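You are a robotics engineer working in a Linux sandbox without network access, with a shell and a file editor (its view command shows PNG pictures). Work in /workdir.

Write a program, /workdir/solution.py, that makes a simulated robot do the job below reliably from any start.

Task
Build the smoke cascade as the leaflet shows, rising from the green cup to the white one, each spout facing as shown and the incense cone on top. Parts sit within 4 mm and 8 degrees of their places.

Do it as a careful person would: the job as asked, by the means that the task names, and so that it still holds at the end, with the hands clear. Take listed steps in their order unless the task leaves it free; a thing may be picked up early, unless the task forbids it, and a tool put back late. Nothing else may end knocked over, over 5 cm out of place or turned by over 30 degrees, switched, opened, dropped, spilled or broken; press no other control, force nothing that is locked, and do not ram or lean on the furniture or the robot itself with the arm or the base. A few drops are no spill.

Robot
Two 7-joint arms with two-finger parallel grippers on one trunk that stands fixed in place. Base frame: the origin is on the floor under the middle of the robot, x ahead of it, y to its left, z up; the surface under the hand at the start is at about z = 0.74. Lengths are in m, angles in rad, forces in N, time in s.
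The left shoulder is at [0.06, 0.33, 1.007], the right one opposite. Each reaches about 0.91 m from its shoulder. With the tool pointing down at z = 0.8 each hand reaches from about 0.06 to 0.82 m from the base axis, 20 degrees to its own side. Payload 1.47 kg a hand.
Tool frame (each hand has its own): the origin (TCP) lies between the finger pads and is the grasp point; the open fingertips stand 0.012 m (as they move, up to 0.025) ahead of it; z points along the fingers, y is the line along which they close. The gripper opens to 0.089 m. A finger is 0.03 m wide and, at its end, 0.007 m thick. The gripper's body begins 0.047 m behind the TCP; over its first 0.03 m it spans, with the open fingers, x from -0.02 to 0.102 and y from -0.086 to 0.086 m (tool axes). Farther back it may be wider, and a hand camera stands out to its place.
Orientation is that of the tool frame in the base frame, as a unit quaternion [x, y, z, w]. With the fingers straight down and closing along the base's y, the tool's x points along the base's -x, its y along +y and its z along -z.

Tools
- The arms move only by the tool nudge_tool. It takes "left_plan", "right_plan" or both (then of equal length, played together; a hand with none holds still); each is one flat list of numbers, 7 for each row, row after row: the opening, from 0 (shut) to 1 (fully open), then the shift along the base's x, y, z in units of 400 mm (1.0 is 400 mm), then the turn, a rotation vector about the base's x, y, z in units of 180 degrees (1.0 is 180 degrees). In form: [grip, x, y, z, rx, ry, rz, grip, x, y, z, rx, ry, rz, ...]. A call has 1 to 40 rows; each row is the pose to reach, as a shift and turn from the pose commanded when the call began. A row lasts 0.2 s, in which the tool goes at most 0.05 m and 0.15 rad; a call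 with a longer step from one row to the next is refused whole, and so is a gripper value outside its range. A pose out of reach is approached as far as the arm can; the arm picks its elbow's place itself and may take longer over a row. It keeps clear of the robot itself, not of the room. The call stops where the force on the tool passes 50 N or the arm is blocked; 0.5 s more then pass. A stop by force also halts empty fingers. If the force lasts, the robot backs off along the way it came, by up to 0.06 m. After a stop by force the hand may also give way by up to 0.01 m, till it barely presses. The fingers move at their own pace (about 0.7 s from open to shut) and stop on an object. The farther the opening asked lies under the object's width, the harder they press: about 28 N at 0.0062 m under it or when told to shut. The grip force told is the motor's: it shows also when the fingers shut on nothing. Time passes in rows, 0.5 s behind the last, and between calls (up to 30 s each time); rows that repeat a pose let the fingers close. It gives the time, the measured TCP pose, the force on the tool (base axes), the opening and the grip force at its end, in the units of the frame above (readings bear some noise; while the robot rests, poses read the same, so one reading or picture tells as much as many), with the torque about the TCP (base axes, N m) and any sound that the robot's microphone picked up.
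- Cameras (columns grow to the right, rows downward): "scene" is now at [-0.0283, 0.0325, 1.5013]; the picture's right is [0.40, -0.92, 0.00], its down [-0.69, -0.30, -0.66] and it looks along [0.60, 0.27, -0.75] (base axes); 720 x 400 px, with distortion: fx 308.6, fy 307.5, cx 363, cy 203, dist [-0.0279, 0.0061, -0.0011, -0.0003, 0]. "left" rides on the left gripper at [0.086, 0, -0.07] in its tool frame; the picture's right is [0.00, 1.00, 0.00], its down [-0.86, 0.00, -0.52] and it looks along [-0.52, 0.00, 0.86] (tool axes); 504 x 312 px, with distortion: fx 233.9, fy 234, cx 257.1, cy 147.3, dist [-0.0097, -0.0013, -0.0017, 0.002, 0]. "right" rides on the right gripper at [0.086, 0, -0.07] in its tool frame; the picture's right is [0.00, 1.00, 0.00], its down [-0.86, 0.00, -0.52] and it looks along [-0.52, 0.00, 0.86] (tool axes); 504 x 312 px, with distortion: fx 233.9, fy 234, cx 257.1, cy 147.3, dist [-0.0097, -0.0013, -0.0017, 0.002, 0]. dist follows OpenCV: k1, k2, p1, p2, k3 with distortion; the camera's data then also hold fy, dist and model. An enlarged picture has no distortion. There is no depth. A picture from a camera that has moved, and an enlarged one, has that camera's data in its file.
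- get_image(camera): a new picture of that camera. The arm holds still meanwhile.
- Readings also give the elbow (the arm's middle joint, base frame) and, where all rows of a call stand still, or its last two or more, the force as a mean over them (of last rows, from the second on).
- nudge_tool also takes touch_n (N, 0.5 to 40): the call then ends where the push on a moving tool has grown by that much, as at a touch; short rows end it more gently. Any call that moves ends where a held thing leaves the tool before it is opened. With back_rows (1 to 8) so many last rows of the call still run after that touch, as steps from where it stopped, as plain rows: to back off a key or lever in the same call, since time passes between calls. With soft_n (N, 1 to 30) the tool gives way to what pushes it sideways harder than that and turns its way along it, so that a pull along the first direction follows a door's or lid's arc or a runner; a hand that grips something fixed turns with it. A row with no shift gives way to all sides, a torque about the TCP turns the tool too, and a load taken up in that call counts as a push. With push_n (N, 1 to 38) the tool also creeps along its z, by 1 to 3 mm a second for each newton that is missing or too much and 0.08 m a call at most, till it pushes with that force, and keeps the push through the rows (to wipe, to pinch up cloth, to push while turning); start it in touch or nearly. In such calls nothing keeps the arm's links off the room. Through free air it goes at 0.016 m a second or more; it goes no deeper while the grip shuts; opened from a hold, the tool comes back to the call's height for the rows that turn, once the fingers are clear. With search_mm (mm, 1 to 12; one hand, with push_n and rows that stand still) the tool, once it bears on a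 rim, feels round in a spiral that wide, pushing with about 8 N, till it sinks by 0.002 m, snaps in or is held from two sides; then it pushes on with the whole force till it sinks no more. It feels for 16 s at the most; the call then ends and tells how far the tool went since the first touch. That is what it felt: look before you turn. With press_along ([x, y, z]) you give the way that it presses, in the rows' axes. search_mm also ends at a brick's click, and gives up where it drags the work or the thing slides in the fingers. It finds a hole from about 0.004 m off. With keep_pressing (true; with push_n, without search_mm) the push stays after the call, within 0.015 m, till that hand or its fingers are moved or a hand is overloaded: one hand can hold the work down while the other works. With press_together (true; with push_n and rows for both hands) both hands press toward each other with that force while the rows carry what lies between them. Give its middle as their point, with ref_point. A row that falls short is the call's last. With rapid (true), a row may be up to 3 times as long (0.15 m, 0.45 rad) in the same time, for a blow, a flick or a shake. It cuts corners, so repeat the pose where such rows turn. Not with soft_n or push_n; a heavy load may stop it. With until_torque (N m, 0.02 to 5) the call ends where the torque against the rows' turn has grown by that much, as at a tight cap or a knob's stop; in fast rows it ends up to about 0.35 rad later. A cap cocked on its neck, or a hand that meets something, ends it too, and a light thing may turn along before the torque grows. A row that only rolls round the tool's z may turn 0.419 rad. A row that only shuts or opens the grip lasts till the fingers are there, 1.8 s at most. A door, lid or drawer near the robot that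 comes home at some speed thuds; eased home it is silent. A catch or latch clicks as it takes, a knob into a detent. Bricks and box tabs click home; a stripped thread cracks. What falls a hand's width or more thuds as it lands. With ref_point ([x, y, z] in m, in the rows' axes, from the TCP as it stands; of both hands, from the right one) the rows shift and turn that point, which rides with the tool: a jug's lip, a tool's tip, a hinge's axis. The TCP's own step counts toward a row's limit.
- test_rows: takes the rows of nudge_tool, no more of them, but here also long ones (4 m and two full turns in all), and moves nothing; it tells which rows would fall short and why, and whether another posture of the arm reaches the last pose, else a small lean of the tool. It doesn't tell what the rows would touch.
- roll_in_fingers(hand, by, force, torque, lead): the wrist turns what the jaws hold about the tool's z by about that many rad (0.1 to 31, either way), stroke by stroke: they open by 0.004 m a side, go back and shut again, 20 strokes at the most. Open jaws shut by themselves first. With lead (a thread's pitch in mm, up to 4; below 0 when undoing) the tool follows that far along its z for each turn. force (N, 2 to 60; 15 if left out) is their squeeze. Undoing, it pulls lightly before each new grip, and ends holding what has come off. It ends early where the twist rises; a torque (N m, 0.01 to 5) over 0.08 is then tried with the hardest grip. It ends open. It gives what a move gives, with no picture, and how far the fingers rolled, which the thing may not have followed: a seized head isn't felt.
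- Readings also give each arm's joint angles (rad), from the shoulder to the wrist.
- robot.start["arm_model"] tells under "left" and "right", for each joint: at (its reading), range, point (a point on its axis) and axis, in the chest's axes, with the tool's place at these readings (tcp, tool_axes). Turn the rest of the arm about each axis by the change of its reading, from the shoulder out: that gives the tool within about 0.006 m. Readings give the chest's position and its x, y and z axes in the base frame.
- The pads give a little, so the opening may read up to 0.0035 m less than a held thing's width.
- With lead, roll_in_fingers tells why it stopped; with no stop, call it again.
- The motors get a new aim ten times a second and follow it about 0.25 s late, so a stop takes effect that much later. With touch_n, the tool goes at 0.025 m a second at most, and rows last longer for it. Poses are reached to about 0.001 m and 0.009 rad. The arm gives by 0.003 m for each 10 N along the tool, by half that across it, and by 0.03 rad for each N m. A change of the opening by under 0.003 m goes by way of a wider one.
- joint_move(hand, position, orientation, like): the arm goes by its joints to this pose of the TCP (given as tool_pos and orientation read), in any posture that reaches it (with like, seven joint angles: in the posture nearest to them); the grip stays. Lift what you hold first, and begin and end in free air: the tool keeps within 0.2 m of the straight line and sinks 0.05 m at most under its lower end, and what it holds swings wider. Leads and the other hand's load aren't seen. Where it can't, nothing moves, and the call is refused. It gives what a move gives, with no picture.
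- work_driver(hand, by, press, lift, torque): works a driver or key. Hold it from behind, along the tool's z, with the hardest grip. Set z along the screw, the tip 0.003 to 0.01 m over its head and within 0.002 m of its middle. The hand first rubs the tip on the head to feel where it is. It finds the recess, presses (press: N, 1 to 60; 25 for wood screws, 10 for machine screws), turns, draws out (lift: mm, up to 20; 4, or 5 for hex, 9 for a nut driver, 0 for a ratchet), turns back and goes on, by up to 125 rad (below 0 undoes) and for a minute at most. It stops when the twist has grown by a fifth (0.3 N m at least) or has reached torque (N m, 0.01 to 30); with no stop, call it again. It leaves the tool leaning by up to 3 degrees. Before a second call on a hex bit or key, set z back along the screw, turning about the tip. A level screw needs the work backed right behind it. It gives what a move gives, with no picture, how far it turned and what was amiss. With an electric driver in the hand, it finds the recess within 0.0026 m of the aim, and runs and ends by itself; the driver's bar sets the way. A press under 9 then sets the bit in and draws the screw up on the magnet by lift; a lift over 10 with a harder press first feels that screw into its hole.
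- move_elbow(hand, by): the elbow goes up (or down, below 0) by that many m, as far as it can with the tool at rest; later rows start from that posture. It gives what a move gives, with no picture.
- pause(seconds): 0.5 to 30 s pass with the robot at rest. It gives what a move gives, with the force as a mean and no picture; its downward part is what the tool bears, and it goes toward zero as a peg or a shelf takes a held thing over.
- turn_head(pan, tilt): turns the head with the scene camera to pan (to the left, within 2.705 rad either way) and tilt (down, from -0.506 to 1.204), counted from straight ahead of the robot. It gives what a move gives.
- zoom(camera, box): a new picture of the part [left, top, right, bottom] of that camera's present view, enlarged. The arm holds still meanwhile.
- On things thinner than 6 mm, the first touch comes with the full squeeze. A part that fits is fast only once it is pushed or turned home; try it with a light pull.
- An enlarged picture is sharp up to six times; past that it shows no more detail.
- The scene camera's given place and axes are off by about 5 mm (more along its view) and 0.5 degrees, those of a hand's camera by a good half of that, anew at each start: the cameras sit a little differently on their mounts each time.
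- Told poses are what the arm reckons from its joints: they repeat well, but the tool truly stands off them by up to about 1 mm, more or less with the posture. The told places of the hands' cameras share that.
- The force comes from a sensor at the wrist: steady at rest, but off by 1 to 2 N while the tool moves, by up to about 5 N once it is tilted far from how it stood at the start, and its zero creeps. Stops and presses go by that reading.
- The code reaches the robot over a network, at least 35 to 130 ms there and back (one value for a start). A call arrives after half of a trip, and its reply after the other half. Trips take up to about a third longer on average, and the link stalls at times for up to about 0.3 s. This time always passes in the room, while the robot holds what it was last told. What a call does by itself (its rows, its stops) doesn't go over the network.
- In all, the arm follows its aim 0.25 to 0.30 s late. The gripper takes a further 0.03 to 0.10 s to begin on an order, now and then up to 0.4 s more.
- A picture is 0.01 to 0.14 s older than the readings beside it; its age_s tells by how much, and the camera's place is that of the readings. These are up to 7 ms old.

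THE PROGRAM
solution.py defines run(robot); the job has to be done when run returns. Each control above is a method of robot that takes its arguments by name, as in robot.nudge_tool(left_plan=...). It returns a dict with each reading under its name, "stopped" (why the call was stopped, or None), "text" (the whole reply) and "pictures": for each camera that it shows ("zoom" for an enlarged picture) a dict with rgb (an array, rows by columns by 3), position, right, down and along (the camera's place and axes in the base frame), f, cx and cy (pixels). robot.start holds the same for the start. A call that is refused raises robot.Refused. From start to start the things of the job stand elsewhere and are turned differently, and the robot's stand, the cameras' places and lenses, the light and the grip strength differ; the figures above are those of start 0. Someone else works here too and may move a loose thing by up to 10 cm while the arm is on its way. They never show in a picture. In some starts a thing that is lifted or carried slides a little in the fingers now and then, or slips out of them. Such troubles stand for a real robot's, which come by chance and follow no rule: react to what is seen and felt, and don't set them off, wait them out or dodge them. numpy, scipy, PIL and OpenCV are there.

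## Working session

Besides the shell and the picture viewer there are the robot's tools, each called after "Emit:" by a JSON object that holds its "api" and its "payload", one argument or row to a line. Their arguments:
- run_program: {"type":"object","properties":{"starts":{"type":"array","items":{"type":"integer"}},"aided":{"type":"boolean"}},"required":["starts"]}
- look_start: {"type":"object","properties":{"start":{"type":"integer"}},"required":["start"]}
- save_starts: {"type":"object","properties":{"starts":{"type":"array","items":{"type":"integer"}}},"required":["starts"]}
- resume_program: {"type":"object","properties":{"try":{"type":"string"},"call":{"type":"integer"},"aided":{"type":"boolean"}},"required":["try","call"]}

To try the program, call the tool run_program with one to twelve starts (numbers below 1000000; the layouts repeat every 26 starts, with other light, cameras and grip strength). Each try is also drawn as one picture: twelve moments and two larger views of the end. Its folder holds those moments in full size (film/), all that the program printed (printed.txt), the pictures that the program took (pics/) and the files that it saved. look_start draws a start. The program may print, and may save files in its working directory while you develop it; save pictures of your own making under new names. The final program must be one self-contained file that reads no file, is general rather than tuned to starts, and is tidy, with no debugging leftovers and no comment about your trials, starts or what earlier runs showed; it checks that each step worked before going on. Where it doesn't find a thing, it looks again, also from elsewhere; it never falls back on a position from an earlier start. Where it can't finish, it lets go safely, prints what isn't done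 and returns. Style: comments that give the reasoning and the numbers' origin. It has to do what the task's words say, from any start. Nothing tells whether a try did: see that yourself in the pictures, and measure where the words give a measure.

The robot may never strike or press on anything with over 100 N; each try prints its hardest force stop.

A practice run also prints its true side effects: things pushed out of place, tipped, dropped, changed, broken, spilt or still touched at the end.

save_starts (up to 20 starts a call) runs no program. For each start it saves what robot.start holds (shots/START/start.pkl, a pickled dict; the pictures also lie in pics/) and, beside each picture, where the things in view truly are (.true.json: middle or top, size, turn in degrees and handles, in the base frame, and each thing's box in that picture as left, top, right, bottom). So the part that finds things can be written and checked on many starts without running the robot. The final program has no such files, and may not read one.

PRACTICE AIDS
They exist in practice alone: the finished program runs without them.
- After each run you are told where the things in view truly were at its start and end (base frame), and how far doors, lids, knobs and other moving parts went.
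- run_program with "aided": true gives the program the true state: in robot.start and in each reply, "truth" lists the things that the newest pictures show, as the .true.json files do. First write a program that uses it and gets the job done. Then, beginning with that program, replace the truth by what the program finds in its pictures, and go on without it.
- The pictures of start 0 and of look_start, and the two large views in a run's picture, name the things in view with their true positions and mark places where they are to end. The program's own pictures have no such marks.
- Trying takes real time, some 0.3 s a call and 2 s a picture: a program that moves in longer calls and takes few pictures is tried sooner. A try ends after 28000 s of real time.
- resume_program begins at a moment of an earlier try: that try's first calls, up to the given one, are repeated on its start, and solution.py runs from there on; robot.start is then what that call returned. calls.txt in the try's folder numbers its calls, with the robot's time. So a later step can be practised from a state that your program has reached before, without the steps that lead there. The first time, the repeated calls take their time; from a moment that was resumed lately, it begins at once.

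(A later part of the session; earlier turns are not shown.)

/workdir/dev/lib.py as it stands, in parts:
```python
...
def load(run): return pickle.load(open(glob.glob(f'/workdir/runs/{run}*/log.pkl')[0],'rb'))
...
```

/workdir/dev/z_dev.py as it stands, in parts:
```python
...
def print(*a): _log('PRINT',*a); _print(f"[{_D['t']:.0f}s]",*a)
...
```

```bash
cd /workdir/dev; cat z_dev.py x1.py d.sh slides.py lib.py show.py t3.py sheet.py; ls ../runs/018_start32 ../runs/018_start32/* | head -40; df -h /workdir | tail -1
```

```text
# ================================================================ development only
import pickle,time,traceback
np.set_printoptions(precision=1,suppress=True,linewidth=220)
_D={'txt':[],'calls':[],'vis':[],'truth':[],'t':0,'b':None}
def _log(*a): _D['txt'].append(f"{_D['t']:6.1f} #{len(_D['calls'])} "+' '.join(str(x) for x in a))
def _six(T): return np.r_[T[:3,3]*1000,turn_between(np.eye(4),T)/DEG]
_print=print
def print(*a): _log('PRINT',*a); _print(f"[{_D['t']:.0f}s]",*a)
class _Rec:
    def __init__(s,robot): s.robot=robot; s.start=robot.start; s.Refused=robot.Refused
    def __getattr__(s,n):
        def f(**kw):
            r=getattr(s.robot,n)(**kw); _D['calls'].append((n,kw,{k:v for k,v in r.items() if k!='pictures'})); _D['t']=r.get('time',_D['t'])
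            if 'truth' in r: _D['truth']=r['truth']
            for l in r['text'].split('\n'):
                if any(w in l for w in('sound','heard','thud','click','crack')): _log('TEXT',l)
            if r.get('stopped') and 'as much as was asked' not in r['stopped']: _log('STOP',r['stopped'])
            return r
        return f
def _true(t,T):
    for x in _D['truth']:
        if x['name'].replace(' spouted','').replace('black ','').replace('brass cone ','')==t.name and norm(np.array(x['centre'])-t.middle(T))<0.15:
            if t.name=='leaflet': return ''
            return f"err {(t.middle(T)-x['centre'])*1000} {wrap(yaw_of(T)-x['yaw']*DEG,t.period or 1e-9)/DEG:.1f} truetilt {x['tilt']}"
    return ''
def _snap(kind,view,name,extra=None):
    B=_D['b'].bench; a=_D['b'].arm
    _D['vis'].append(dict(kind=kind,name=name,png=cv2.imencode('.png',view.rgb.astype(np.uint8))[1],T=view.T,f=view.f,c=view.centre,t=_D['t'],
        state={t.name:(t.pose,t.doubt,t.on and t.on.name) for t in B.things},hand=view.hand and dict(width=a.width(),aim=a.aim,load=a.load and a.load.name,grip=a.grip),truth=_D['truth'],extra=extra))
    return _D['vis'][-1]
def _wrap(cls,name):
    def deco(g):
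        f=getattr(cls,name); setattr(cls,name,lambda *a,**k:g(f,*a,**k))
    return deco
@_wrap(Bench,'settle')
def _(f,*a): _D['settle']=f(*a); return _D['settle']
@_wrap(Bench,'track')
def _(f,s,view,t):
    d=_snap('track',view,t.name); P=t.pose; r=f(s,view,t); T,sc,sh=_D['settle']; d['out']=t.pose if r else T
    _log(f"v{len(_D['vis'])-1} track {t.name} {r} m{sc:.2f} sh{sh:.2f} d{(t.top(d['out'])-t.top(P))[:2]*1000} {turn_between(P,d['out'])/DEG}",_true(t,d['out'])); return r
@_wrap(Bench,'find')
def _(f,s,views,t,c,reach):
    ds=[_snap('find',v,t.name,(c,reach)) for v in views] if views[0].hand or t.name in('basin','leaflet','stem holder') else []
    t0=time.time(); r=f(s,views,t,c,reach)
    for d in ds: d['out']=t.pose
    _log(f"v{len(_D['vis'])-1} find {t.name} {r} {time.time()-t0:.1f}s",_true(t,t.pose) if r else ''); return r
@_wrap(Builder,'check_grip')
def _(f,s,arm,view):
    d=_snap('grip',view,arm.load.name); G=arm.grip; d['out']=arm.aim@G; f(s,arm,view); d['out']=arm.aim@arm.grip; p=arm.load
    _log(f"v{len(_D['vis'])-1} grip {p.name} w{arm.width()*1000:.1f} m{match(view,p.mesh,d['out'],view.hand[:-1])[0]:.2f} foot(tool){(arm.grip-G)[:3,3]*1000} {turn_between(G,arm.grip)/DEG}",_true(p,d['out']))
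@_wrap(Builder,'plan')
def _(f,s,p):
    t0=time.time(); r=f(s,p); T=r[1]@r[2]
    _log(f"PLAN {p.name} {r[0].side} tilt{lean_of(r[2]@DOWN)/DEG:.0f} post{np.array(r[0].posture(T))*[1000,1]} stop {None if r[3] is None else r[3][:2,3]*1000} {time.time()-t0:.1f}s"); return r
@_wrap(Arm,'lower')
def _(f,s,depth,force):
    r=f(s,depth,force); _log(f"lower {depth*1000:.1f} left {r*1000:.1f} F{s.reading('wrist_force')} {'touch' if s.reply['stopped'] else ''} side{s.aim[:3,:2].T@(s.measured()-s.aim)[:3,3]*1000}"); return r
@_wrap(Arm,'move')
def _(f,s,T,*a):
    try: f(s,T,*a)
    except Trouble: _log('MOVEFAIL',_six(T),_six(s.aim),s.reading('joint angles'),s.posture(T)); raise
    if norm(np.array(s.reading('wrist_force')))>4: _log('FORCE',s.reading('wrist_force'))
@_wrap(Arm,'calibrate')
def _(f,s): r=f(s); _log('calib',s.side,r,_six(inv(MOUNT)@s.mount)); return r
@_wrap(Builder,'__init__')
def _(f,s,robot): _D['b']=s; f(s,robot)
_run=run
def run(robot):
    t0=time.time()
    try: _run(_Rec(robot))
    except Exception: _log(traceback.format_exc()); _print(traceback.format_exc()[-600:])
    finally:
        _log('real',round(time.time()-t0)); open('dev.txt','w').write('\n'.join(_D['txt'])+'\n'); pickle.dump({k:_D[k] for k in('calls','vis')},open('log.pkl','wb'))
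def _run(robot):
    a=Arm(robot.robot,'left'); a.robot=robot; r=robot.pause(seconds=0.5); a.reply=r; a.opening=0.007
    a.zoom([0,0,504,312]); H=shifted(a.aim,-UP*0.004); R=H[:3,:3]; F0=np.array(a.reading('wrist_force'))
    def rep(tag=''):
        F=np.array(a.reading('wrist_force'))-F0
        _log(tag,(R.T@(a.aim-H)[:3,3])*1000,'at',R.T@(a.measured()-H)[:3,3]*1000,'F',R.T@F,[(x['centre'],x['tilt']) for x in _D['truth'] if x['name'] in('shortest stem','black basin')],a.reply['stopped'] or ''); return F
    def go(T,**kw):
        a.reply=robot.nudge_tool(**a.rows(a.line(a.aim,T,0.01)+[T]),**kw); a.aim=T; return rep()
    for off in (0,1):
        O=shifted(H,R[:,0]*off*MM); go(shifted(O,UP*0.004))
        for z in (1,2,3,4,5,6,7,8,10,12,15,18,20,22):
            if go(shifted(O,-UP*z*MM))[2]>6: break
    _log('admit')
    O=shifted(H,R[:,0]*-0.5*MM); go(shifted(O,UP*0.004)); F=go(shifted(O,-UP*MM))
    for k in range(16):
        F=go(shifted(a.aim,F*[1,1,0]*0.3*MM*(norm(F[:2])>0.4)-UP*1.5*MM*(F[2]<4)))
#!/bin/bash
# d.sh RUN [from to]
f=$(ls -d /workdir/runs/$1*|head -1)/dev.txt
awk -v a=${2:-0} -v b=${3:-9999} '$1>=a && $1<=b' $f | sed 's/  */ /g; s/\[ /[/g; s/ \]/]/g; s/truetilt/tt/; s/foot(tool)//; s/True/T/' | cut -c1-170
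# true pose of the held part in the tool frame, per call; prints changes
from lib import *
for run in sys.argv[1:]:
  for f in sorted(glob.glob(f'/workdir/runs/{run}*/log.pkl')):
    L=pickle.load(open(f,'rb')); print(f.split('/')[3]); prev={}; last={}
    for i,(n,kw,r) in enumerate(L['calls']):
        if 'truth' not in r or 'left_tool_pos' not in r: continue
        held=None
        for h in('left','right'):
            if r[h+'_gripper_force']>3:
                T=toolT(r,h); c=[x for x in r['truth'] if norm((np.array(x['centre'])-T[:3,3])[:2])<0.03 and x['name'] not in('black basin','stem holder')]
                if not c: continue
                x=min(c,key=lambda x:norm(np.array(x['centre'])+UP*x['size'][2]/2-T[:3,3])); held=x['name']; p=apply(inv(T),x['centre'])*1000; tl=x['tilt']
                if h in prev and prev[h][0]==held and (norm(p-prev[h][1])>2.2): print(f"  #{i+1} {r['time']} {held} slid {(p-prev[h][1]).round(1)} tilt {prev[h][2]}->{tl} w{r[h+'_width']} {'touch' if 'touch_n' in kw else ''}")
                prev[h]=(held,p,tl)
            else: prev.pop(h,None)
        for x in r['truth']:
            if x['name'] in last and x['name']!=held and last[x['name']][2] and norm(np.array(x['centre'])-last[x['name']][0])>0.004 and x['centre'][1]<0.7:
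                print(f"  #{i+1} {r['time']} {x['name']} moved {(np.array(x['centre'])-last[x['name']][0])*1000} yaw {last[x['name']][1]}->{x['yaw']} tilt {x['tilt']}")
            last[x['name']]=(np.array(x['centre']),x['yaw'],x['name']!=held)
import sys,pickle,glob,time,json
sys.path.insert(0,'/workdir/dev')
from sheet import sheet
for _f in sorted(glob.glob('/workdir/dev/src/[a-y]_*.py')): exec(compile(open(_f).read(),_f,'exec'))
np.set_printoptions(precision=2,suppress=True,linewidth=200)
def load(run): return pickle.load(open(glob.glob(f'/workdir/runs/{run}*/log.pkl')[0],'rb'))
def pic(r): return list(r['pictures'].values())[0]
def draw(v,items,k=1,gamma=0.7,occ=(),count=400):
    im=cv2.resize((255*(v.rgb/255.)**gamma).astype(np.uint8),None,fx=k,fy=k,interpolation=cv2.INTER_CUBIC)
    for i,(m,T) in enumerate(items):
        for p in v.project(outline(v,m,T,[o for j,o in enumerate(items) if j!=i]+list(occ),count)[0]):
            if np.abs(p).max()<5000: cv2.circle(im,tuple(np.round(((p+0.5)*k-0.5)*16).astype(int)),10,(255,0,0),-1,cv2.LINE_AA,4)
    return im
def toolT(s,h):
    T=pose(s[h+'_tool_pos']); T[:3,:3]=Rotation.from_quat(s[h+'_orientation']).as_matrix(); return T
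def six(T): return np.r_[T[:3,3]*1000,turn_between(np.eye(4),T)/DEG]
# python3 show.py RUN i j k ... : overlays of logged vision calls
from lib import *
def restore(d,B=None):
    B=B or Bench(); N={t.name:t for t in B.things}
    for n,(P,doubt,on) in d['state'].items(): N[n].pose,N[n].doubt,N[n].on=P,doubt,on and N[on]
    v=View(dict(rgb=cv2.imdecode(d['png'],1),f=d['f'],cx=d['c'][0],cy=d['c'][1]),d['T']); h=d['hand']
    if h:
        v.hand=[(finger_mesh(h['width'],True),h['aim'])]
        if h['load']: v.hand.append((N[h['load']].mesh,h['aim']@h['grip']))
    return B,N,v
def overlay(d,B=None,k=1):
    B,N,v=restore(d,B); t=N[d['name']]; T=d.get('out')
    if T is None: return draw(v,[],k)
    return draw(v,[(t.mesh,T)],k,occ=v.hand[:1] if d['kind']=='grip' else B.blockers(v,t,T) if t.pose is not None else v.hand,count=250)
if __name__=='__main__':
    V=load(sys.argv[1])['vis']; idx=[j for a in sys.argv[2:] for j in (range(*map(int,a.split(':'))) if ':' in a else [int(a)])]; B=Bench()
    k=1.5 if len(idx)<=4 else 1
    ims=[overlay(V[i],B,k) for i in idx]; ims=[cv2.resize(i,(int(504*k),int(504*k*i.shape[0]/i.shape[1])),interpolation=cv2.INTER_AREA) if i.shape[1]>504*k+2 else i for i in ims]
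    sheet(ims,2 if len(idx)<=4 else 3,'/workdir/dev/v.png',labels=[f"{i} {V[i]['kind']} {V[i]['name']}" for i in idx])
# planner on the true layouts
from t2 import *
def layout(n):
    th=truths([(0,0,{'truth':json.load(open(f))['things']}) for f in glob.glob(f'../shots/{n}/pics/*.true.json')])
    for d in glob.glob('../runs/*_start*'):
        if int(d.split('start')[-1])%26==n and int(d.split('/')[-1][:3])==12: th={**truths(pickle.load(open(d+'/log.pkl','rb'))),**th}
    return th
if __name__=='__main__':
  for n in eval(sys.argv[1]):
    th=layout(n); b=Builder(type('R',(),{'start':pickle.load(open(f'../shots/{n}/start.pkl','rb'))})); B=b.bench
    for a in b.arms: a.aim=a.rest
    if 'stem holder' not in th and 'short stem' in th and 'long stem' in th: T=th['short stem'].copy(); T[:3,3]=(T[:3,3]+th['long stem'][:3,3])/2-[0,0,0.008]; th['stem holder']=T
    for t in B.things:
        if t.name in th: t.pose,t.doubt=th[t.name],(0.5*MM if t is not B.leaflet else 2*MM)
    b.spots=[t.middle() for t in B.known([B.leaflet])]; out=[]; t0=time.time()
    for p in B.parts:
        if p.pose is None: out.append('?')
        else:
            c=b.plan_move(p,p.pose,p.goal(),True)[0]
            try:
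                arm,start,hold,stop=b.plan(p); b.arm=arm; out.append(f"{arm.side[0]}{c:.0f}t{lean_of(hold@DOWN)/DEG:.0f}"+('S' if stop is not None else ''))
            except Trouble: out.append('FAIL')
        p.pose,p.on,p.doubt=p.goal(),p.support,0.5*MM
    print(n,'L' if B.leaflet.pose is not None else '-',' '.join(f'{o:9}' for o in out),round(time.time()-t0))
import sys,pickle,numpy as np,cv2
from PIL import Image
def sheet(ims,cols=3,out='dev/v.png',scale=1,labels=None):
    H=max(i.shape[0] for i in ims); W=max(i.shape[1] for i in ims)
    rows=(len(ims)+cols-1)//cols
    S=np.zeros((rows*H,cols*W,3),np.uint8)
    for k,i in enumerate(ims):
        i=np.ascontiguousarray(i.copy())
        if i.ndim==2: i=np.dstack([i]*3)
        if labels: cv2.putText(i,str(labels[k]),(4,16),0,0.5,(255,0,0),1,cv2.LINE_AA)
        S[k//cols*H:k//cols*H+i.shape[0],k%cols*W:k%cols*W+i.shape[1]]=i
    if scale!=1: S=cv2.resize(S,None,fx=scale,fy=scale,interpolation=cv2.INTER_AREA if scale<1 else cv2.INTER_CUBIC)
    Image.fromarray(S).save(out)
if __name__=='__main__':
    L=pickle.load(open(sys.argv[1]+'/log.pkl','rb'))
    idx=eval(sys.argv[2]) if len(sys.argv)>2 else range(len(L))
    sheet([list(L[i][1]['pictures'].values())[0]['rgb'] for i in idx],int(sys.argv[3]) if len(sys.argv)>3 else 3,labels=[f'{i} {L[i][0]}' for i in idx])
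../runs/018_start32/calls.txt
../runs/018_start32/dev.txt
../runs/018_start32/film.png
../runs/018_start32/log.pkl
../runs/018_start32/printed.txt
../runs/018_start32/solution.py

../runs/018_start32:
calls.txt
dev.txt
film
film.png
log.pkl
pics
printed.txt
solution.py

../runs/018_start32/film:
00_0s.png
01_23s.png
02_47s.png
03_65s.png
04_88s.png
05_105s.png
06_135s.png
07_159s.png
08_200s.png
09_239s.png
10_285s.png
11_322s.png

../runs/018_start32/pics:
000_left.json
000_left.png
000_right.json
000_right.png
000_scene.json
000_scene.png
002_zoom.json
002_zoom.png
/dev/vda        252G  2.1G   80G   3% /
```

View /workdir/start0/pics/000_scene.png

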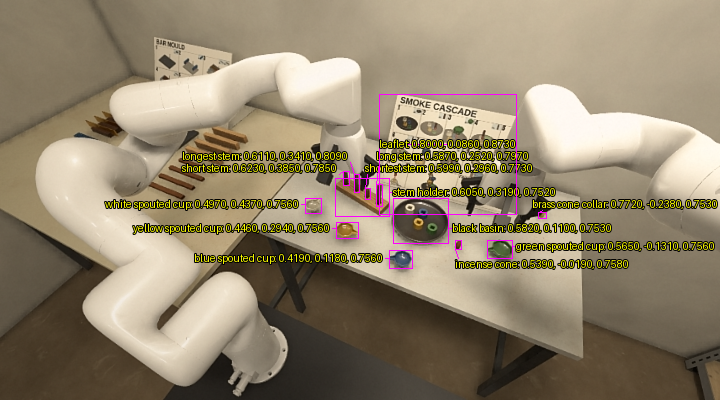

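```bash
cd /workdir/dev; cat ../runs/019_start27/dev.txt | sed 's/  */ /g; s/\[ /[/g' | cut -c1-150 | head -70
```

```text
 72.2 #3 [-0.1 0. -4. ] at [-0.1 0. -4. ] F [0.1 -0. -0. ] [([0.533, 0.076, 0.753], 0), ([0.49, 0.095, 0.797], 1)] 
 73.3 #4 [0. -0. 1.] at [-0.1 0.1 1.5] F [-0. -0.1 -0.1] [([0.533, 0.076, 0.753], 0), ([0.49, 0.095, 0.792], 1)] 
 74.3 #5 [0. -0. 2.] at [-0.1 0.1 2.3] F [0.3 -0.1 -0.1] [([0.533, 0.076, 0.753], 0), ([0.49, 0.095, 0.791], 1)] 
 75.4 #6 [0. -0. 3.] at [0.1 0.1 3.5] F [0.2 -0.2 -0.2] [([0.533, 0.076, 0.753], 0), ([0.49, 0.095, 0.79], 1)] 
 76.4 #7 [0.1 -0. 4. ] at [-0. -0.1 4.3] F [-0. -0.1 -0.4] [([0.533, 0.076, 0.753], 0), ([0.49, 0.095, 0.789], 1)] 
 77.5 #8 [0.1 -0. 5. ] at [-0.2 -0.3 4.5] F [-0.5 0.1 -2.2] [([0.533, 0.076, 0.753], 0), ([0.49, 0.096, 0.789], 1)] 
 78.6 #9 [0.1 -0. 6. ] at [-0.4 -0.5 4.8] F [-1.3 0.4 -4. ] [([0.533, 0.076, 0.753], 0), ([0.49, 0.096, 0.788], 1)] 
 79.6 #10 [0.1 -0. 7. ] at [-0.6 -0.3 5. ] F [-1.3 0.3 -3.8] [([0.533, 0.076, 0.753], 0), ([0.49, 0.096, 0.788], 1)] 
 80.7 #11 [0.1 -0. 8. ] at [-0.2 0.3 8.3] F [-0.6 -1.1 -0.1] [([0.533, 0.076, 0.753], 0), ([0.49, 0.096, 0.785], 2)] 
 81.7 #12 [0.1 -0. 10. ] at [0. 0.1 10.3] F [-0.5 -0.5 -0.1] [([0.533, 0.076, 0.753], 0), ([0.49, 0.096, 0.783], 2)] 
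 82.8 #13 [0.2 -0. 12. ] at [-0. -0.1 13. ] F [-0.2 -0.5 0.1] [([0.533, 0.076, 0.753], 0), ([0.49, 0.096, 0.78], 2)] 
 83.9 #14 [0.2 -0. 15. ] at [-0.1 0.1 15.1] F [-0.5 -0.4 -0.4] [([0.533, 0.076, 0.753], 0), ([0.49, 0.096, 0.778], 2)] 
 85.0 #15 [0.2 -0. 18. ] at [-0.4 0.1 18.2] F [-0.3 -0.2 -0.4] [([0.533, 0.076, 0.753], 0), ([0.49, 0.096, 0.775], 2)] 
 86.0 #16 [0.3 -0. 20. ] at [0.4 -0.5 20.2] F [-2.1 -0.3 -0.9] [([0.533, 0.076, 0.753], 0), ([0.49, 0.096, 0.773], 2)] 
 87.1 #17 [0.3 -0. 22. ] at [0.5 -0.6 20.2] F [-2.3 1.4 -4.5] [([0.533, 0.076, 0.753], 0), ([0.49, 0.095, 0.773], 2)] 
 88.6 #18 [0.9 0. -4. ] at [1.7 0.3 -4. ] F [-0. -0.2 0.3] [([0.533, 0.075, 0.753], 0), ([0.489, 0.094, 0.797], 2)] 
 89.7 #19 [1. -0. 1.] at [1.5 0.2 2. ] F [-0.2 -0.2 -0.2] [([0.533, 0.075, 0.753], 0), ([0.489, 0.094, 0.792], 2)] 
 90.7 #20 [1. -0. 2.] at [1.6 0.2 2.6] F [-0. -0.2 -0.2] [([0.533, 0.075, 0.753], 0), ([0.489, 0.094, 0.791], 2)] 
 91.8 #21 [1. -0. 3.] at [1.5 0.2 3.7] F [0.1 -0.2 0.1] [([0.533, 0.075, 0.753], 0), ([0.489, 0.094, 0.79], 2)] 
 92.8 #22 [1.1 -0. 4. ] at [1.5 0. 4.7] F [-0.3 -0.4 -0.2] [([0.533, 0.075, 0.753], 0), ([0.489, 0.094, 0.789], 2)] 
 93.9 #23 [1.1 -0. 5. ] at [1.4 -0.1 4.9] F [-0.6 -0.2 -2. ] [([0.533, 0.075, 0.753], 0), ([0.49, 0.094, 0.789], 2)] 
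 94.9 #24 [1.1 -0. 6. ] at [1.2 -0.1 5.1] F [-0.8 -0.1 -2.5] [([0.533, 0.075, 0.753], 0), ([0.49, 0.095, 0.788], 2)] 
 96.0 #25 [1.1 -0. 7. ] at [0.9 0.4 7.8] F [-0.6 0.1 0.2] [([0.533, 0.075, 0.753], 0), ([0.489, 0.095, 0.786], 2)] 
 97.0 #26 [1.1 -0. 8. ] at [1. 0.1 8.2] F [-0.6 -0.1 -0.1] [([0.533, 0.075, 0.753], 0), ([0.49, 0.095, 0.785], 2)] 
 98.1 #27 [1.1 -0. 10. ] at [1. 0.3 10.4] F [-0.3 -0.2 0.1] [([0.533, 0.075, 0.753], 0), ([0.489, 0.095, 0.783], 2)] 
 99.2 #28 [1.2 -0. 12. ] at [1.1 0.2 13. ] F [-0.3 -0.1 -0.1] [([0.533, 0.075, 0.753], 0), ([0.49, 0.095, 0.78], 2)] 
 100.3 #29 [1.2 -0. 15. ] at [0.8 0.3 14.8] F [-0.1 -0.2 0. ] [([0.533, 0.075, 0.753], 0), ([0.489, 0.095, 0.778], 2)] 
 101.3 #30 [1.2 -0. 18. ] at [0.9 0.3 17.9] F [-0.5 0. -0.1] [([0.533, 0.075, 0.753], 0), ([0.489, 0.095, 0.775], 2)] 
 102.4 #31 [1.3 -0. 20. ] at [1.4 -0.1 19.7] F [-1.9 -0.2 -1. ] [([0.533, 0.075, 0.753], 0), ([0.49, 0.095, 0.774], 2)] 
 103.5 #32 [1.3 -0. 22. ] at [1.5 -0.1 20.2] F [-1.6 1.2 -4. ] [([0.533, 0.075, 0.753], 0), ([0.49, 0.095, 0.773], 2)] 
 103.5 #32 admit
 105.0 #33 [-0.6 0. -4. ] at [-0.8 0.1 -3.8] F [-0. -0.2 -0. ] [([0.532, 0.075, 0.753], 0), ([0.49, 0.096, 0.797], 1)] 
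 106.0 #34 [-0.5 -0. 1. ] at [-0.6 -0.3 1.3] F [0.2 -0.1 -0. ] [([0.532, 0.075, 0.753], 0), ([0.49, 0.096, 0.792], 1)] 
 107.1 #35 [-0.5 -0. 2.5] at [-0.6 -0.1 2.6] F [0.1 0.1 -0.3] [([0.532, 0.075, 0.753], 0), ([0.49, 0.096, 0.791], 1)] 
 108.2 #36 [-0.4 -0. 4. ] at [-0.5 -0.3 4.5] F [0.5 -0.1 -0.5] [([0.532, 0.075, 0.753], 0), ([0.49, 0.096, 0.789], 1)] 
 109.2 #37 [-0.3 -0. 5.5] at [-0.4 -0.5 4.7] F [0.3 -0. -2.4] [([0.532, 0.075, 0.753], 0), ([0.49, 0.096, 0.789], 1)] 
 110.2 #38 [-0.3 -0. 7. ] at [-0.3 -0.5 4.8] F [-0.1 0.9 -4.6] [([0.532, 0.075, 0.753], 0), ([0.49, 0.096, 0.788], 1)] 
 111.3 #39 [-0.3 0.2 7. ] at [0.2 0.7 7. ] F [0.7 -0.2 -0.5] [([0.532, 0.075, 0.753], 0), ([0.489, 0.095, 0.786], 1)] 
 112.4 #40 [-0. 0.1 8.5] at [0.4 0.4 8.3] F [0.2 -0.4 -0.2] [([0.532, 0.075, 0.753], 0), ([0.489, 0.095, 0.785], 1)] 
 113.5 #41 [0. 0. 10.] at [0.4 0.2 10.6] F [0.2 -0.2 -0.2] [([0.532, 0.075, 0.753], 0), ([0.489, 0.095, 0.783], 1)] 
 114.5 #42 [0. 0. 11.5] at [0.4 0.4 11.5] F [-0.1 -0.3 -0.1] [([0.532, 0.075, 0.753], 0), ([0.489, 0.095, 0.782], 1)] 
 115.6 #43 [0.1 0. 13. ] at [0.3 0.3 13.8] F [0. 0.1 -0.2] [([0.532, 0.075, 0.753], 0), ([0.489, 0.095, 0.779], 1)] 
 116.7 #44 [0.1 0. 14.5] at [0.4 0.1 14.7] F [0.1 -0. -0.1] [([0.532, 0.075, 0.753], 0), ([0.489, 0.095, 0.778], 1)] 
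 117.7 #45 [0.1 0. 16. ] at [0.3 0.2 15.8] F [0.2 -0.1 -0.3] [([0.532, 0.075, 0.753], 0), ([0.489, 0.095, 0.777], 1)] 
 118.8 #46 [0.1 0. 17.5] at [0.4 -0. 18.1] F [0.3 -0.2 -0.2] [([0.532, 0.075, 0.753], 0), ([0.489, 0.095, 0.775], 1)] 
 119.8 #47 [0.1 0. 19. ] at [0.6 0.1 19.1] F [-0. -0.2 -0. ] [([0.532, 0.075, 0.753], 0), ([0.489, 0.095, 0.774], 1)] 
 120.9 #48 [0.2 0. 20.5] at [0.7 0.1 20.3] F [-0. 0.4 -2.2] [([0.532, 0.075, 0.753], 0), ([0.49, 0.095, 0.773], 1)] 
 121.9 #49 [0.2 0. 22. ] at [0.7 0.1 20.4] F [-0.7 1.1 -4.6] [([0.532, 0.075, 0.753], 0), ([0.49, 0.095, 0.773], 1)] 
 123.0 #50 [0. 0.3 22. ] at [0.6 0.2 20.4] F [0.6 1. -4.4] [([0.532, 0.075, 0.753], 0), ([0.49, 0.095, 0.773], 1)] 
 123.0 #50 real 62
```

```bash
cd /workdir/dev; ./d.sh 018_start31 | head -130
```

```text
 4.8 #6 calib left T [-1.4 2. -0.9 0.1 -0. -0.]
 15.6 #14 calib right T [0.9 0.5 0.6 -0. -0. 0.]
 25.2 #19 v0 find basin T 0.8s err [-9. 6. 1.] -0.0 tt 0
 27.3 #26 v1 find leaflet T 0.9s 
 27.3 #26 v5 find stem holder T 6.1s 
 27.3 #26 v5 find green cup T 3.6s err [-19.5 11.3 0.2] -1.9 tt 0
 27.3 #26 v5 find yellow cup T 1.5s err [-6.6 0.4 0.1] -0.5 tt 0
 27.3 #26 v5 find blue cup T 1.5s err [-7.4 7.5 0.1] -0.3 tt 0
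 27.3 #26 v5 find white cup T 2.8s err [-5.6 3.4 0.1] 0.3 tt 0
 27.3 #26 v5 find collar T 1.0s err [-7.6 2.4 0.6] 0.0 tt 0
 27.3 #26 v5 find incense cone T 1.0s err [-7.2 8.5 0.3] 0.0 tt 0
 41.1 #28 v6 track basin T m0.76 sh1.00 d[9.9 -5.8] [-0. 0. 0.1] err [0.9 0.2 1.] 0.0 tt 0
 41.1 #28 v7 track blue cup T m0.71 sh1.00 d[7.6 -8.2] [-0. 0. 0.3] err [0.2 -0.6 0.2] 0.0 tt 0
 41.1 #28 v8 track collar T m0.77 sh1.00 d[8. -2.5] [0. -0. -0.] err [0.4 -0.1 0.6] 0.0 tt 0
 45.7 #30 v9 track leaflet T m0.69 sh0.67 d[12.7 3.6] [-0. -0. -0.6] 
 45.7 #30 v10 track stem holder T m0.80 sh0.83 d[7.1 -3.3] [-0. -0. 0.2] 
 45.7 #30 PLAN shortest stem left tilt8 post[85.3 1.6] stop None 0.1s
 59.1 #36 v11 track shortest stem T m0.64 sh0.65 d[2. 2.2] [-0. -0. -0.3] err [1. 0.8 0.] -0.3 tt 0
 63.1 #38 lower 25.0 left -0.3 F[-0.5, -0.3, 0.1] side[0.6 -0.9]
 72.9 #44 v12 grip shortest stem w12.0 m0.90 [-2. 0.3 0.1] [-0.1 0.8 -0.3] err [-1.6 1.7 0.] 0.1 tt 1
 72.9 #44 v13 track basin T m0.82 sh0.41 d[-1.5 1.] [0. 0. -0.2] err [-0.6 1.2 1.] -0.1 tt 0
 76.9 #47 lower 27.0 left 18.6 F[-0.7, 0.2, 0.3] touch side[0.1 0.2]
 79.0 #48 lower 18.6 left 3.4 F[-3.1, 1.3, 4.4] side[0.7 0.2]
 80.0 #50 v14 grip shortest stem w12.0 m0.87 [-0.2 -0. 0.] [0. 0.1 0.2] err [-1.3 1.8 0.4] -0.2 tt 2
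 83.2 #53 v15 track basin T m0.79 sh0.29 d[0.3 0.1] [0. 0. -0.1] err [-0.2 1.3 1.] -0.2 tt 0
 83.2 #53 v16 track shortest stem T m0.88 sh0.73 d[-0.5 1.4] [-0. 0. 0.5] err [-0.9 2.5 0.] 0.3 tt 0
 85.6 #55 v17 track green cup T m0.78 sh1.00 d[18.4 -9.9] [-0. -0. 0.7] err [-1.1 1.5 0.1] -1.2 tt 0
 85.6 #55 v18 track incense cone T m0.95 sh1.00 d[6.7 -7.8] [-0. -0. 0.] err [-0.5 0.6 0.3] 0.0 tt 0
 85.6 #55 PLAN green cup right tilt0 post[166.2 0.] stop None 0.0s
 94.8 #58 v19 track green cup T m0.74 sh1.00 d[-0.3 -1.5] [-0. 0. 1.4] err [-1.3 0.1 0.2] 0.2 tt 0
 98.8 #60 lower 25.0 left 0.5 F[0.2, 0.9, 0.0] side[0.5 -0.2]
 106.4 #66 v20 grip green cup w55.5 m0.68 [0.3 -0.1 -1.3] [-0. -0. 0.1] err [0.3 1.6 0.3] -0.1 tt 0
 106.4 #66 v21 track shortest stem T m0.77 sh0.63 d[0.7 -0.1] [0. -0. 0.5] err [0.4 1. 0.] 0.2 tt 0
 111.1 #69 lower 18.0 left 3.8 F[0.0, 0.0, 0.5] touch side[-0.1 0.]
 112.2 #71 v22 grip green cup w55.5 m0.65 [-0.1 0. -0.] [-0. -0.1 0.] err [-0.6 1.5 0.8] -0.2 tt 0
 115.3 #74 v23 track basin T m0.69 sh0.26 d[0.5 -0.4] [0. -0. 0.] err [1.1 0.3 1.] 0.3 tt 0
 115.3 #74 v24 track green cup T m0.76 sh0.97 d[-0.2 0.3] [0. 0. -0.5] err [-0.5 1.3 0.2] -0.3 tt 0
 115.3 #74 PLAN short stem left tilt0 post[72.6 -1.4] stop None 0.0s
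 125.1 #78 v25 track short stem T m0.73 sh0.78 d[-0.4 -3.7] [-0. -0. 0.] err [1.3 -2.6 0.] -0.3 tt 0
 129.0 #80 lower 25.0 left 0.9 F[-0.5, -0.1, 0.1] side[-0.5 -0.2]
 142.7 #86 v26 grip short stem w12.0 m0.72 [-0.4 0.3 -0.] [-0.2 -0. -0.1] err [3.2 0.9 -1.5] -0.3 tt 1
 142.7 #86 v27 track basin T m0.74 sh0.40 d[1.2 0.3] [0. -0. -0.3] err [2.3 0.6 1.] 0.0 tt 0
 147.2 #89 lower 27.0 left 16.4 F[-0.5, 0.2, 0.0] touch side[-0.9 -0.6]
 149.1 #90 lower 16.4 left 1.4 F[-0.7, 0.4, 2.0] side[0.2 -0.3]
 150.2 #92 v28 grip short stem w12.0 m0.82 [1.7 -0.1 -1.5] [0.1 2.3 -0.] err [2.7 1.3 -0.3] -0.2 tt 1
 153.1 #95 v29 track basin T m0.72 sh0.29 d[-0. 0.1] [0. -0. -0.3] err [2.3 0.7 1.] -0.2 tt 0
 153.1 #95 v30 track short stem T m0.84 sh0.78 d[1.1 0.4] [0. 0. 0.5] err [2.9 0.8 0.] 0.3 tt 0
 156.7 #97 v31 track yellow cup T m0.86 sh1.00 d[8.8 1.4] [0. 0. -0.7] err [2.2 1.9 0.2] -1.2 tt 0
 156.7 #97 PLAN yellow cup left tilt0 post[189.2 0.1] stop None 0.0s
 162.8 #100 v32 track yellow cup T m0.72 sh0.98 d[-2.7 -2.3] [-0. -0. 1.3] err [-0.6 -0.5 0.1] 0.1 tt 0
 166.5 #102 lower 25.0 left -0.0 F[-0.5, 0.0, -0.2] side[0.5 0.5]
 176.1 #108 v33 grip yellow cup w52.0 m0.82 [0.8 -0. -2.4] [-0.1 -0.4 0.3] err [0.2 -0.1 1.6] -0.2 tt 1
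 176.1 #108 v34 track short stem T m0.82 sh0.66 d[-0.2 0.6] [-0. -0. 0.4] err [1.6 1.1 0.] 0.2 tt 0
 181.2 #111 lower 18.0 left 4.8 F[-1.2, 0.2, 0.2] touch side[0.5 -0.6]
 182.3 #112 lower 4.8 left 4.5 F[-1.1, 1.1, 5.7] side[0.6 -1.]
 183.3 #114 v35 grip yellow cup w52.0 m0.85 [0. 0. -0.] [-0.1 -0. 0.] err [0.3 -0.1 2.] -0.2 tt 1
 186.4 #117 v36 track basin T m0.54 sh0.26 d[1.3 0.8] [-0. 0. -0.7] err [3.3 2.1 1.] -0.5 tt 0
 186.4 #117 v37 track yellow cup T m0.74 sh0.98 d[-1.4 -0.4] [-0. 0. 0.6] err [0.9 1.3 0.2] 0.1 tt 0
 186.4 #117 PLAN long stem left tilt0 post[77.7 1.5] stop None 0.2s
 191.4 #120 v38 track long stem T m0.91 sh0.82 d[0.6 5.9] [0. -0. 0.1] err [1.4 3.4 0.] -0.2 tt 0
 195.2 #122 lower 25.0 left 0.1 F[-0.9, 0.0, -0.3] side[0.2 -0.4]
 207.9 #128 v39 grip long stem w12.0 m0.77 [0.8 -0.2 0.1] [0.2 1. -0.1] err [2.2 -3.1 0.7] 0.4 tt 0
 207.9 #128 v40 track basin T m0.64 sh0.52 d[0.3 -3.8] [0. 0. -0.5] err [3.6 -1.8 1.] -1.0 tt 0
 213.5 #131 lower 27.0 left 3.1 F[-1.9, -0.6, 4.0] side[-0.6 -0.1]
 214.5 #133 v41 grip long stem w12.0 m0.71 [-4.2 0.1 -5.9] [0. -1.8 -0.3] err [4.7 -5.4 6.5] 0.2 tt 1
 217.7 #136 v42 grip long stem w12.0 m0.78 [-0.1 -0.4 -0.] [0.2 -0.1 -0.2] err [1.9 -3.8 0.2] 0.1 tt 1
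 217.7 #136 v43 track basin T m0.77 sh0.52 d[-0.9 -0.6] [0. 0. 0.2] err [2.6 -2.4 1.] -0.8 tt 0
 223.6 #139 lower 27.0 left 3.7 F[-0.8, -0.3, 0.4] touch side[-1. -0.4]
 224.6 #141 v44 grip long stem w12.0 m0.76 [0.4 0.2 0.] [-0. 0.4 0.] err [2.7 -3.4 0.5] -0.4 tt 0
 227.8 #144 v45 track basin T m0.43 sh0.34 d[1.2 -0.4] [0. 0. -0.1] err [3.8 -2.7 1.] -0.9 tt 0
 227.8 #144 v46 track long stem T m0.88 sh0.81 d[-1.1 -0.] [0. -0. 0.4] err [2.3 -3.5 0.] -0.5 tt 0
 227.8 #144 PLAN blue cup right tilt0 post[199.8 -0.4] stop None 0.0s
 237.8 #148 v47 track blue cup T m0.73 sh0.99 d[0. 0.5] [0. -0. 0.] err [0.2 -0.1 0.1] 0.0 tt 0
 241.5 #150 lower 25.0 left -0.5 F[0.0, 0.5, 0.4] side[0.3 0.5]
 251.1 #156 v48 grip blue cup w48.5 m0.72 [0.4 -0. -1.4] [-0.1 0.1 -0.5] err [0.8 1.1 2.1] -0.4 tt 0
 251.1 #156 v49 track long stem T m0.68 sh0.38 d[-3.3 4.1] [-0. 0. 0.5] err [0. 0.6 0.] -0.4 tt 0
 252.7 #158 v50 grip blue cup w48.5 m0.71 [-0.1 0. -0.] [-0. -0.1 -0.] err [0.6 1.5 1.9] -0.4 tt 0
 252.7 #158 v51 track long stem T m0.74 sh0.56 d[-0.3 0.2] [0. 0. 0.3] err [-0.3 0.8 0.] -0.1 tt 0
 257.5 #161 lower 18.0 left 4.4 F[0.4, 0.4, 1.2] touch side[0.1 -0.9]
 258.6 #163 v52 grip blue cup w48.5 m0.71 [0.1 -0. -0.] [-0. 0.2 -0.] err [0. 0.9 1.6] -0.3 tt 0
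 261.7 #166 v53 track basin T m0.72 sh0.16 d[-0.1 -0.2] [0. -0. 0.1] err [0.3 1.5 1.] -0.0 tt 0
 261.7 #166 v54 track blue cup T m0.75 sh1.00 d[0.2 0.4] [0. 0. -0.7] err [-0.4 1.3 0.2] -0.7 tt 0
 261.7 #166 PLAN longest stem left tilt0 post[71.5 0.1] stop None 0.0s
 271.3 #170 v55 track longest stem T m0.94 sh0.80 d[-2.5 -3.8] [0. 0. -0.4] err [-1.6 -0.1 0.] -0.6 tt 0
 275.1 #172 lower 25.0 left 0.1 F[-0.9, 0.2, -0.2] side[0.1 -0.3]
 285.9 #178 v56 grip longest stem w12.0 m0.79 [1.5 0.4 6.9] [-0.2 0.4 0.] err [0.9 -0.4 0.2] -0.2 tt 1
 285.9 #178 v57 track basin T m0.83 sh0.49 d[1.2 -1.3] [0. -0. -0.4] err [1.6 0.2 1.] -0.4 tt 0
 291.9 #181 lower 27.0 left 3.5 F[-1.2, 0.2, 4.7] side[-0.9 -0.6]
 292.9 #183 v58 grip longest stem w12.0 m0.80 [0.6 0.2 -0.] [-0.1 0.3 0.] err [0.6 -0. -0.] -0.2 tt 1
 296.1 #186 v59 track basin T m0.70 sh0.27 d[-0.3 0.2] [0. 0. -0.1] err [1.3 0.4 1.] -0.5 tt 0
 296.1 #186 v60 track longest stem T m0.87 sh0.85 d[-0.5 -0.2] [0. 0. -0.1] err [0.7 0.3 0.] -0.6 tt 0
 299.5 #188 v61 track white cup T m0.78 sh1.00 d[6.7 -2.8] [-0. -0. 0.3] err [1.1 0.7 0.1] 0.7 tt 0
 299.5 #188 PLAN white cup left tilt0 post[182.3 1.3] stop None 0.0s
 303.6 #191 v62 track white cup T m0.73 sh1.00 d[-1.3 0.4] [-0. 0. -0.4] err [-0.3 1.1 0.2] 0.3 tt 0
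 307.4 #193 lower 25.0 left 0.7 F[-1.0, 0.1, 0.0] side[-0.2 -0.1]
 316.6 #199 v63 grip white cup w45.2 m0.73 [-0.4 -0. -0.] [-0. -0.3 0.] err [-1.6 -1.5 -0.5] 0.4 tt 0
 316.6 #199 v64 track longest stem T m0.86 sh0.49 d[-2.5 -1.2] [-0. 0. 0.] err [-1.3 -0.6 0.] -0.5 tt 0
 321.8 #202 lower 18.0 left 3.1 F[-1.2, -0.1, 0.5] touch side[0.1 0.3]
 322.9 #204 v65 grip white cup w45.2 m0.74 [-0.2 0. -0.] [-0. -0.3 0.] err [-2. -0.7 -0.2] -0.6 tt 1
 326.0 #207 v66 track basin False m0.93 sh0.08 d[0.4 0.3] [-0. 0. 0.6] err [-0.8 -0.5 1.] 0.1 tt 0
 326.0 #207 v67 track white cup T m0.70 sh1.00 d[0.7 -0.1] [0. 0. -0.1] err [-1.9 -1.8 0.2] 0.5 tt 0
 326.0 #207 PLAN collar left tilt0 post[150.3 -0.7] stop None 0.0s
 332.6 #212 v68 track collar T m0.91 sh1.00 d[-1.3 -1.5] [-0. 0. 0.] err [-0.9 -1.5 0.7] 0.0 tt 0
 336.3 #214 lower 25.0 left 0.1 F[-1.0, 0.4, 0.1] side[-0.5 0.1]
 344.5 #220 v69 grip collar w24.0 m0.79 [0.3 0.1 -0.] [-0. -0.4 -0.] err [-1. -0.8 0.4] 0.0 tt 0
 344.5 #220 v70 track white cup T m0.75 sh0.71 d[1. 0.1] [-0. 0. -0.2] err [-1.7 -1.6 0.2] 0.3 tt 0
 349.7 #223 lower 21.3 left 2.9 F[-0.8, 0.1, 0.2] touch side[-0.6 0.2]
 350.7 #225 v71 grip collar w24.0 m0.78 [-0. 0.1 -0.] [-0. -0.1 -0.] err [-1. -1.1 0.3] -0.0 tt 0
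 353.9 #228 v72 track white cup T m0.74 sh1.00 d[-0.2 0.1] [-0. 0. 0.1] err [-1.9 -0.5 0.2] -0.6 tt 0
 353.9 #228 v73 track collar T m0.91 sh0.90 d[-0.3 -0.5] [0. 0. 0.] err [-0.9 -0.9 0.7] 0.0 tt 0
 353.9 #228 PLAN incense cone right tilt0 post[207.4 0.1] stop None 0.0s
 363.6 #232 v74 track incense cone T m0.93 sh1.00 d[0.2 -0.3] [-0. -0. -0.] err [-0.3 0.3 0.3] -0.0 tt 0
 367.4 #234 lower 25.0 left 0.4 F[0.2, -0.1, 0.3] side[0.8 0.2]
 375.9 #240 v75 grip incense cone w14.7 m0.85 [-1.4 -0. -0.] [-0.1 1. 0.] err [-1.9 -1.2 -0.5] -0.0 tt 0
 375.9 #240 v76 track collar T m0.84 sh0.87 d[0.8 -0.1] [-0. -0. 0.1] err [0.2 -0.5 0.7] 0.0 tt 0
 380.6 #243 lower 13.0 left 2.9 F[0.0, 0.1, 1.2] touch side[0.4 -0.]
 381.7 #245 v77 grip incense cone w14.7 m0.90 [-0.5 -0. -0.] [0. -0.5 -0.] err [-1.6 -1.5 0.5] 0.0 tt 1
 385.0 #248 v78 track collar T m0.79 sh0.63 d[0.2 0.] [0. -0. 0.5] err [0.4 -0.4 0.7] -0.0 tt 0
 385.0 #248 v79 track incense cone T m0.83 sh0.75 d[0.1 -0.] [0. 0. -0.] err [-0.5 -0.4 0.6] -0.0 tt 0
 390.0 #249 real 406
```

```bash
cd /workdir/dev; ./d.sh 018_start32 285 400 | head -50; python3 - <<'E'
from lib import *
L=load('018_start32')
for i,(n,kw,r) in enumerate(L['calls']):
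    if r.get('stopped') and 'left the' in r['stopped']:
        for j in range(i-3,i+3):
            n,kw,r=L['calls'][j]
            print(j+1,n,r['time'],r.get('left_tool_pos'),r.get('left_width'),r.get('right_tool_pos'),r.get('right_width'),[ (x['centre'],x['tilt'],x['yaw']) for x in r.get('truth',[]) if 'white' in x['name']])
        print(L['calls'][i][2]['text'][:900]); print(L['calls'][i][1])
E
```

```text
 285.5 #209 lower 25.0 left 0.3 F[-0.4, 0.1, -0.2] side[0.5 -0.]
 287.8 #211 PRINT Trying again: the fingers shut to 40.5 mm on the white cup.
 289.2 #212 PLAN white cup left tilt0 post[134.1 0.] stop None 0.0s
 290.1 #214 v67 track white cup False m0.28 sh1.00 d[0.6 -2.] [0. 0. -2.] err [14. 0.2 0.2] -2.0 tt 180
 292.0 #216 v68 track white cup T m0.47 sh1.00 d[-4. 0.1] [0. -0. 0.3] err [9.4 2. 0.1] 0.3 tt 180
 292.0 #216 PLAN white cup left tilt0 post[130.1 0.] stop None 0.0s
 293.7 #218 v69 track white cup False m0.28 sh1.00 d[3.5 0.5] [-0. 0. 1.7] err [13. 2.4 0.2] 2.0 tt 180
 295.8 #220 v70 track white cup T m0.45 sh1.00 d[-0.1 0.] [0. 0. 0.4] err [9.3 2. 0.1] 0.7 tt 180
 295.8 #220 PLAN white cup left tilt0 post[129.9 0.] stop None 0.0s
 297.7 #222 v71 track white cup False m0.26 sh1.00 d[3.5 0.6] [-0. 0. 1.4] err [12.9 2.5 0.1] 2.1 tt 180
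 299.5 #224 v72 track white cup T m0.47 sh1.00 d[-0. -0.8] [0. 0. -1.8] err [9.2 1.4 0.1] -1.1 tt 180
 299.5 #224 PLAN white cup left tilt0 post[130. 0.1] stop None 0.0s
 301.3 #226 v73 track white cup T m0.32 sh1.00 d[4.3 0.6] [0. -0. 2.8] err [13.6 1.7 0.1] 1.7 tt 180
 304.7 #228 lower 25.0 left 0.4 F[-0.6, 0.0, -0.3] side[-0.3 0.1]
 307.1 #230 PRINT Trying again: the fingers shut to 39.1 mm on the white cup.
 308.4 #231 PLAN white cup left tilt0 post[134.2 0.] stop None 0.0s
 309.4 #233 v74 track white cup False m0.27 sh1.00 d[-0. -1.1] [0. 0. -1.9] err [13.5 0.8 0.1] -0.2 tt 180
 311.2 #235 v75 track white cup T m0.48 sh1.00 d[-3.9 -0.7] [0. -0. -3.] err [9.7 1.3 0.1] -1.3 tt 180
 311.2 #235 PLAN white cup left tilt0 post[130.4 0.1] stop None 0.0s
 313.0 #237 v76 track white cup False m0.30 sh1.00 d[3.6 1.1] [0. 0. 2.1] err [13.3 2.2 0.1] 0.8 tt 180
 314.8 #239 v77 track white cup T m0.48 sh1.00 d[-0.5 0.4] [0. 0. 1.1] err [9.2 1.6 0.1] -0.2 tt 180
 314.8 #239 PLAN white cup left tilt0 post[129.9 0.] stop None 0.0s
 316.6 #241 v78 track white cup False m0.28 sh1.00 d[4.2 -1.6] [0. 0. -1.8] err [13.3 0.2 0.1] -2.0 tt 180
 318.4 #243 v79 track white cup T m0.45 sh1.00 d[0.2 0.3] [0. 0. 0.6] err [9.4 1.9 0.1] 0.4 tt 180
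 318.4 #243 PLAN white cup left tilt0 post[130. 0.] stop None 0.0s
 320.1 #245 v80 track white cup False m0.27 sh1.00 d[4.1 -1.8] [0. 0. -2.9] err [13.4 0.4 0.1] -2.6 tt 180
 321.9 #247 v81 track white cup T m0.48 sh1.00 d[0.1 -0.8] [0. 0. -1.5] err [9.5 1.2 0.1] -1.1 tt 180
 321.9 #247 PRINT Trying again: the white cup is not where it was a moment before.
 321.9 #247 PRINT Not finished: the white cup could not be fitted.
 321.9 #247 real 313
176 nudge_tool 244.4 [0.5507, 0.2882, 0.78] 0.0552 [0.26, -0.52, 1.0901] 0.0665 [([0.552, 0.283, 0.756], 0, -73.0)]
177 nudge_tool 245.6 [0.5507, 0.2883, 0.7802] 0.0453 [0.2599, -0.52, 1.0901] 0.0665 [([0.553, 0.283, 0.756], 0, -74.0)]
178 nudge_tool 247.0 [0.5503, 0.2878, 0.8001] 0.0453 [0.26, -0.52, 1.0901] 0.0665 [([0.553, 0.283, 0.776], 0, -74.0)]
179 nudge_tool 249.4 [0.5504, 0.2882, 0.8494] 0.0391 [0.2599, -0.52, 1.0901] 0.0665 [([0.45, 0.302, 0.756], 180, -163.0)]
180 nudge_tool 251.2 [0.5525, 0.3175, 0.9585] 0.0391 [0.2599, -0.52, 1.0901] 0.0665 [([0.45, 0.302, 0.756], 180, -163.0)]Traceback (most recent call last):
  File "<stdin>", line 7, in <module>
KeyError: 'time'
```

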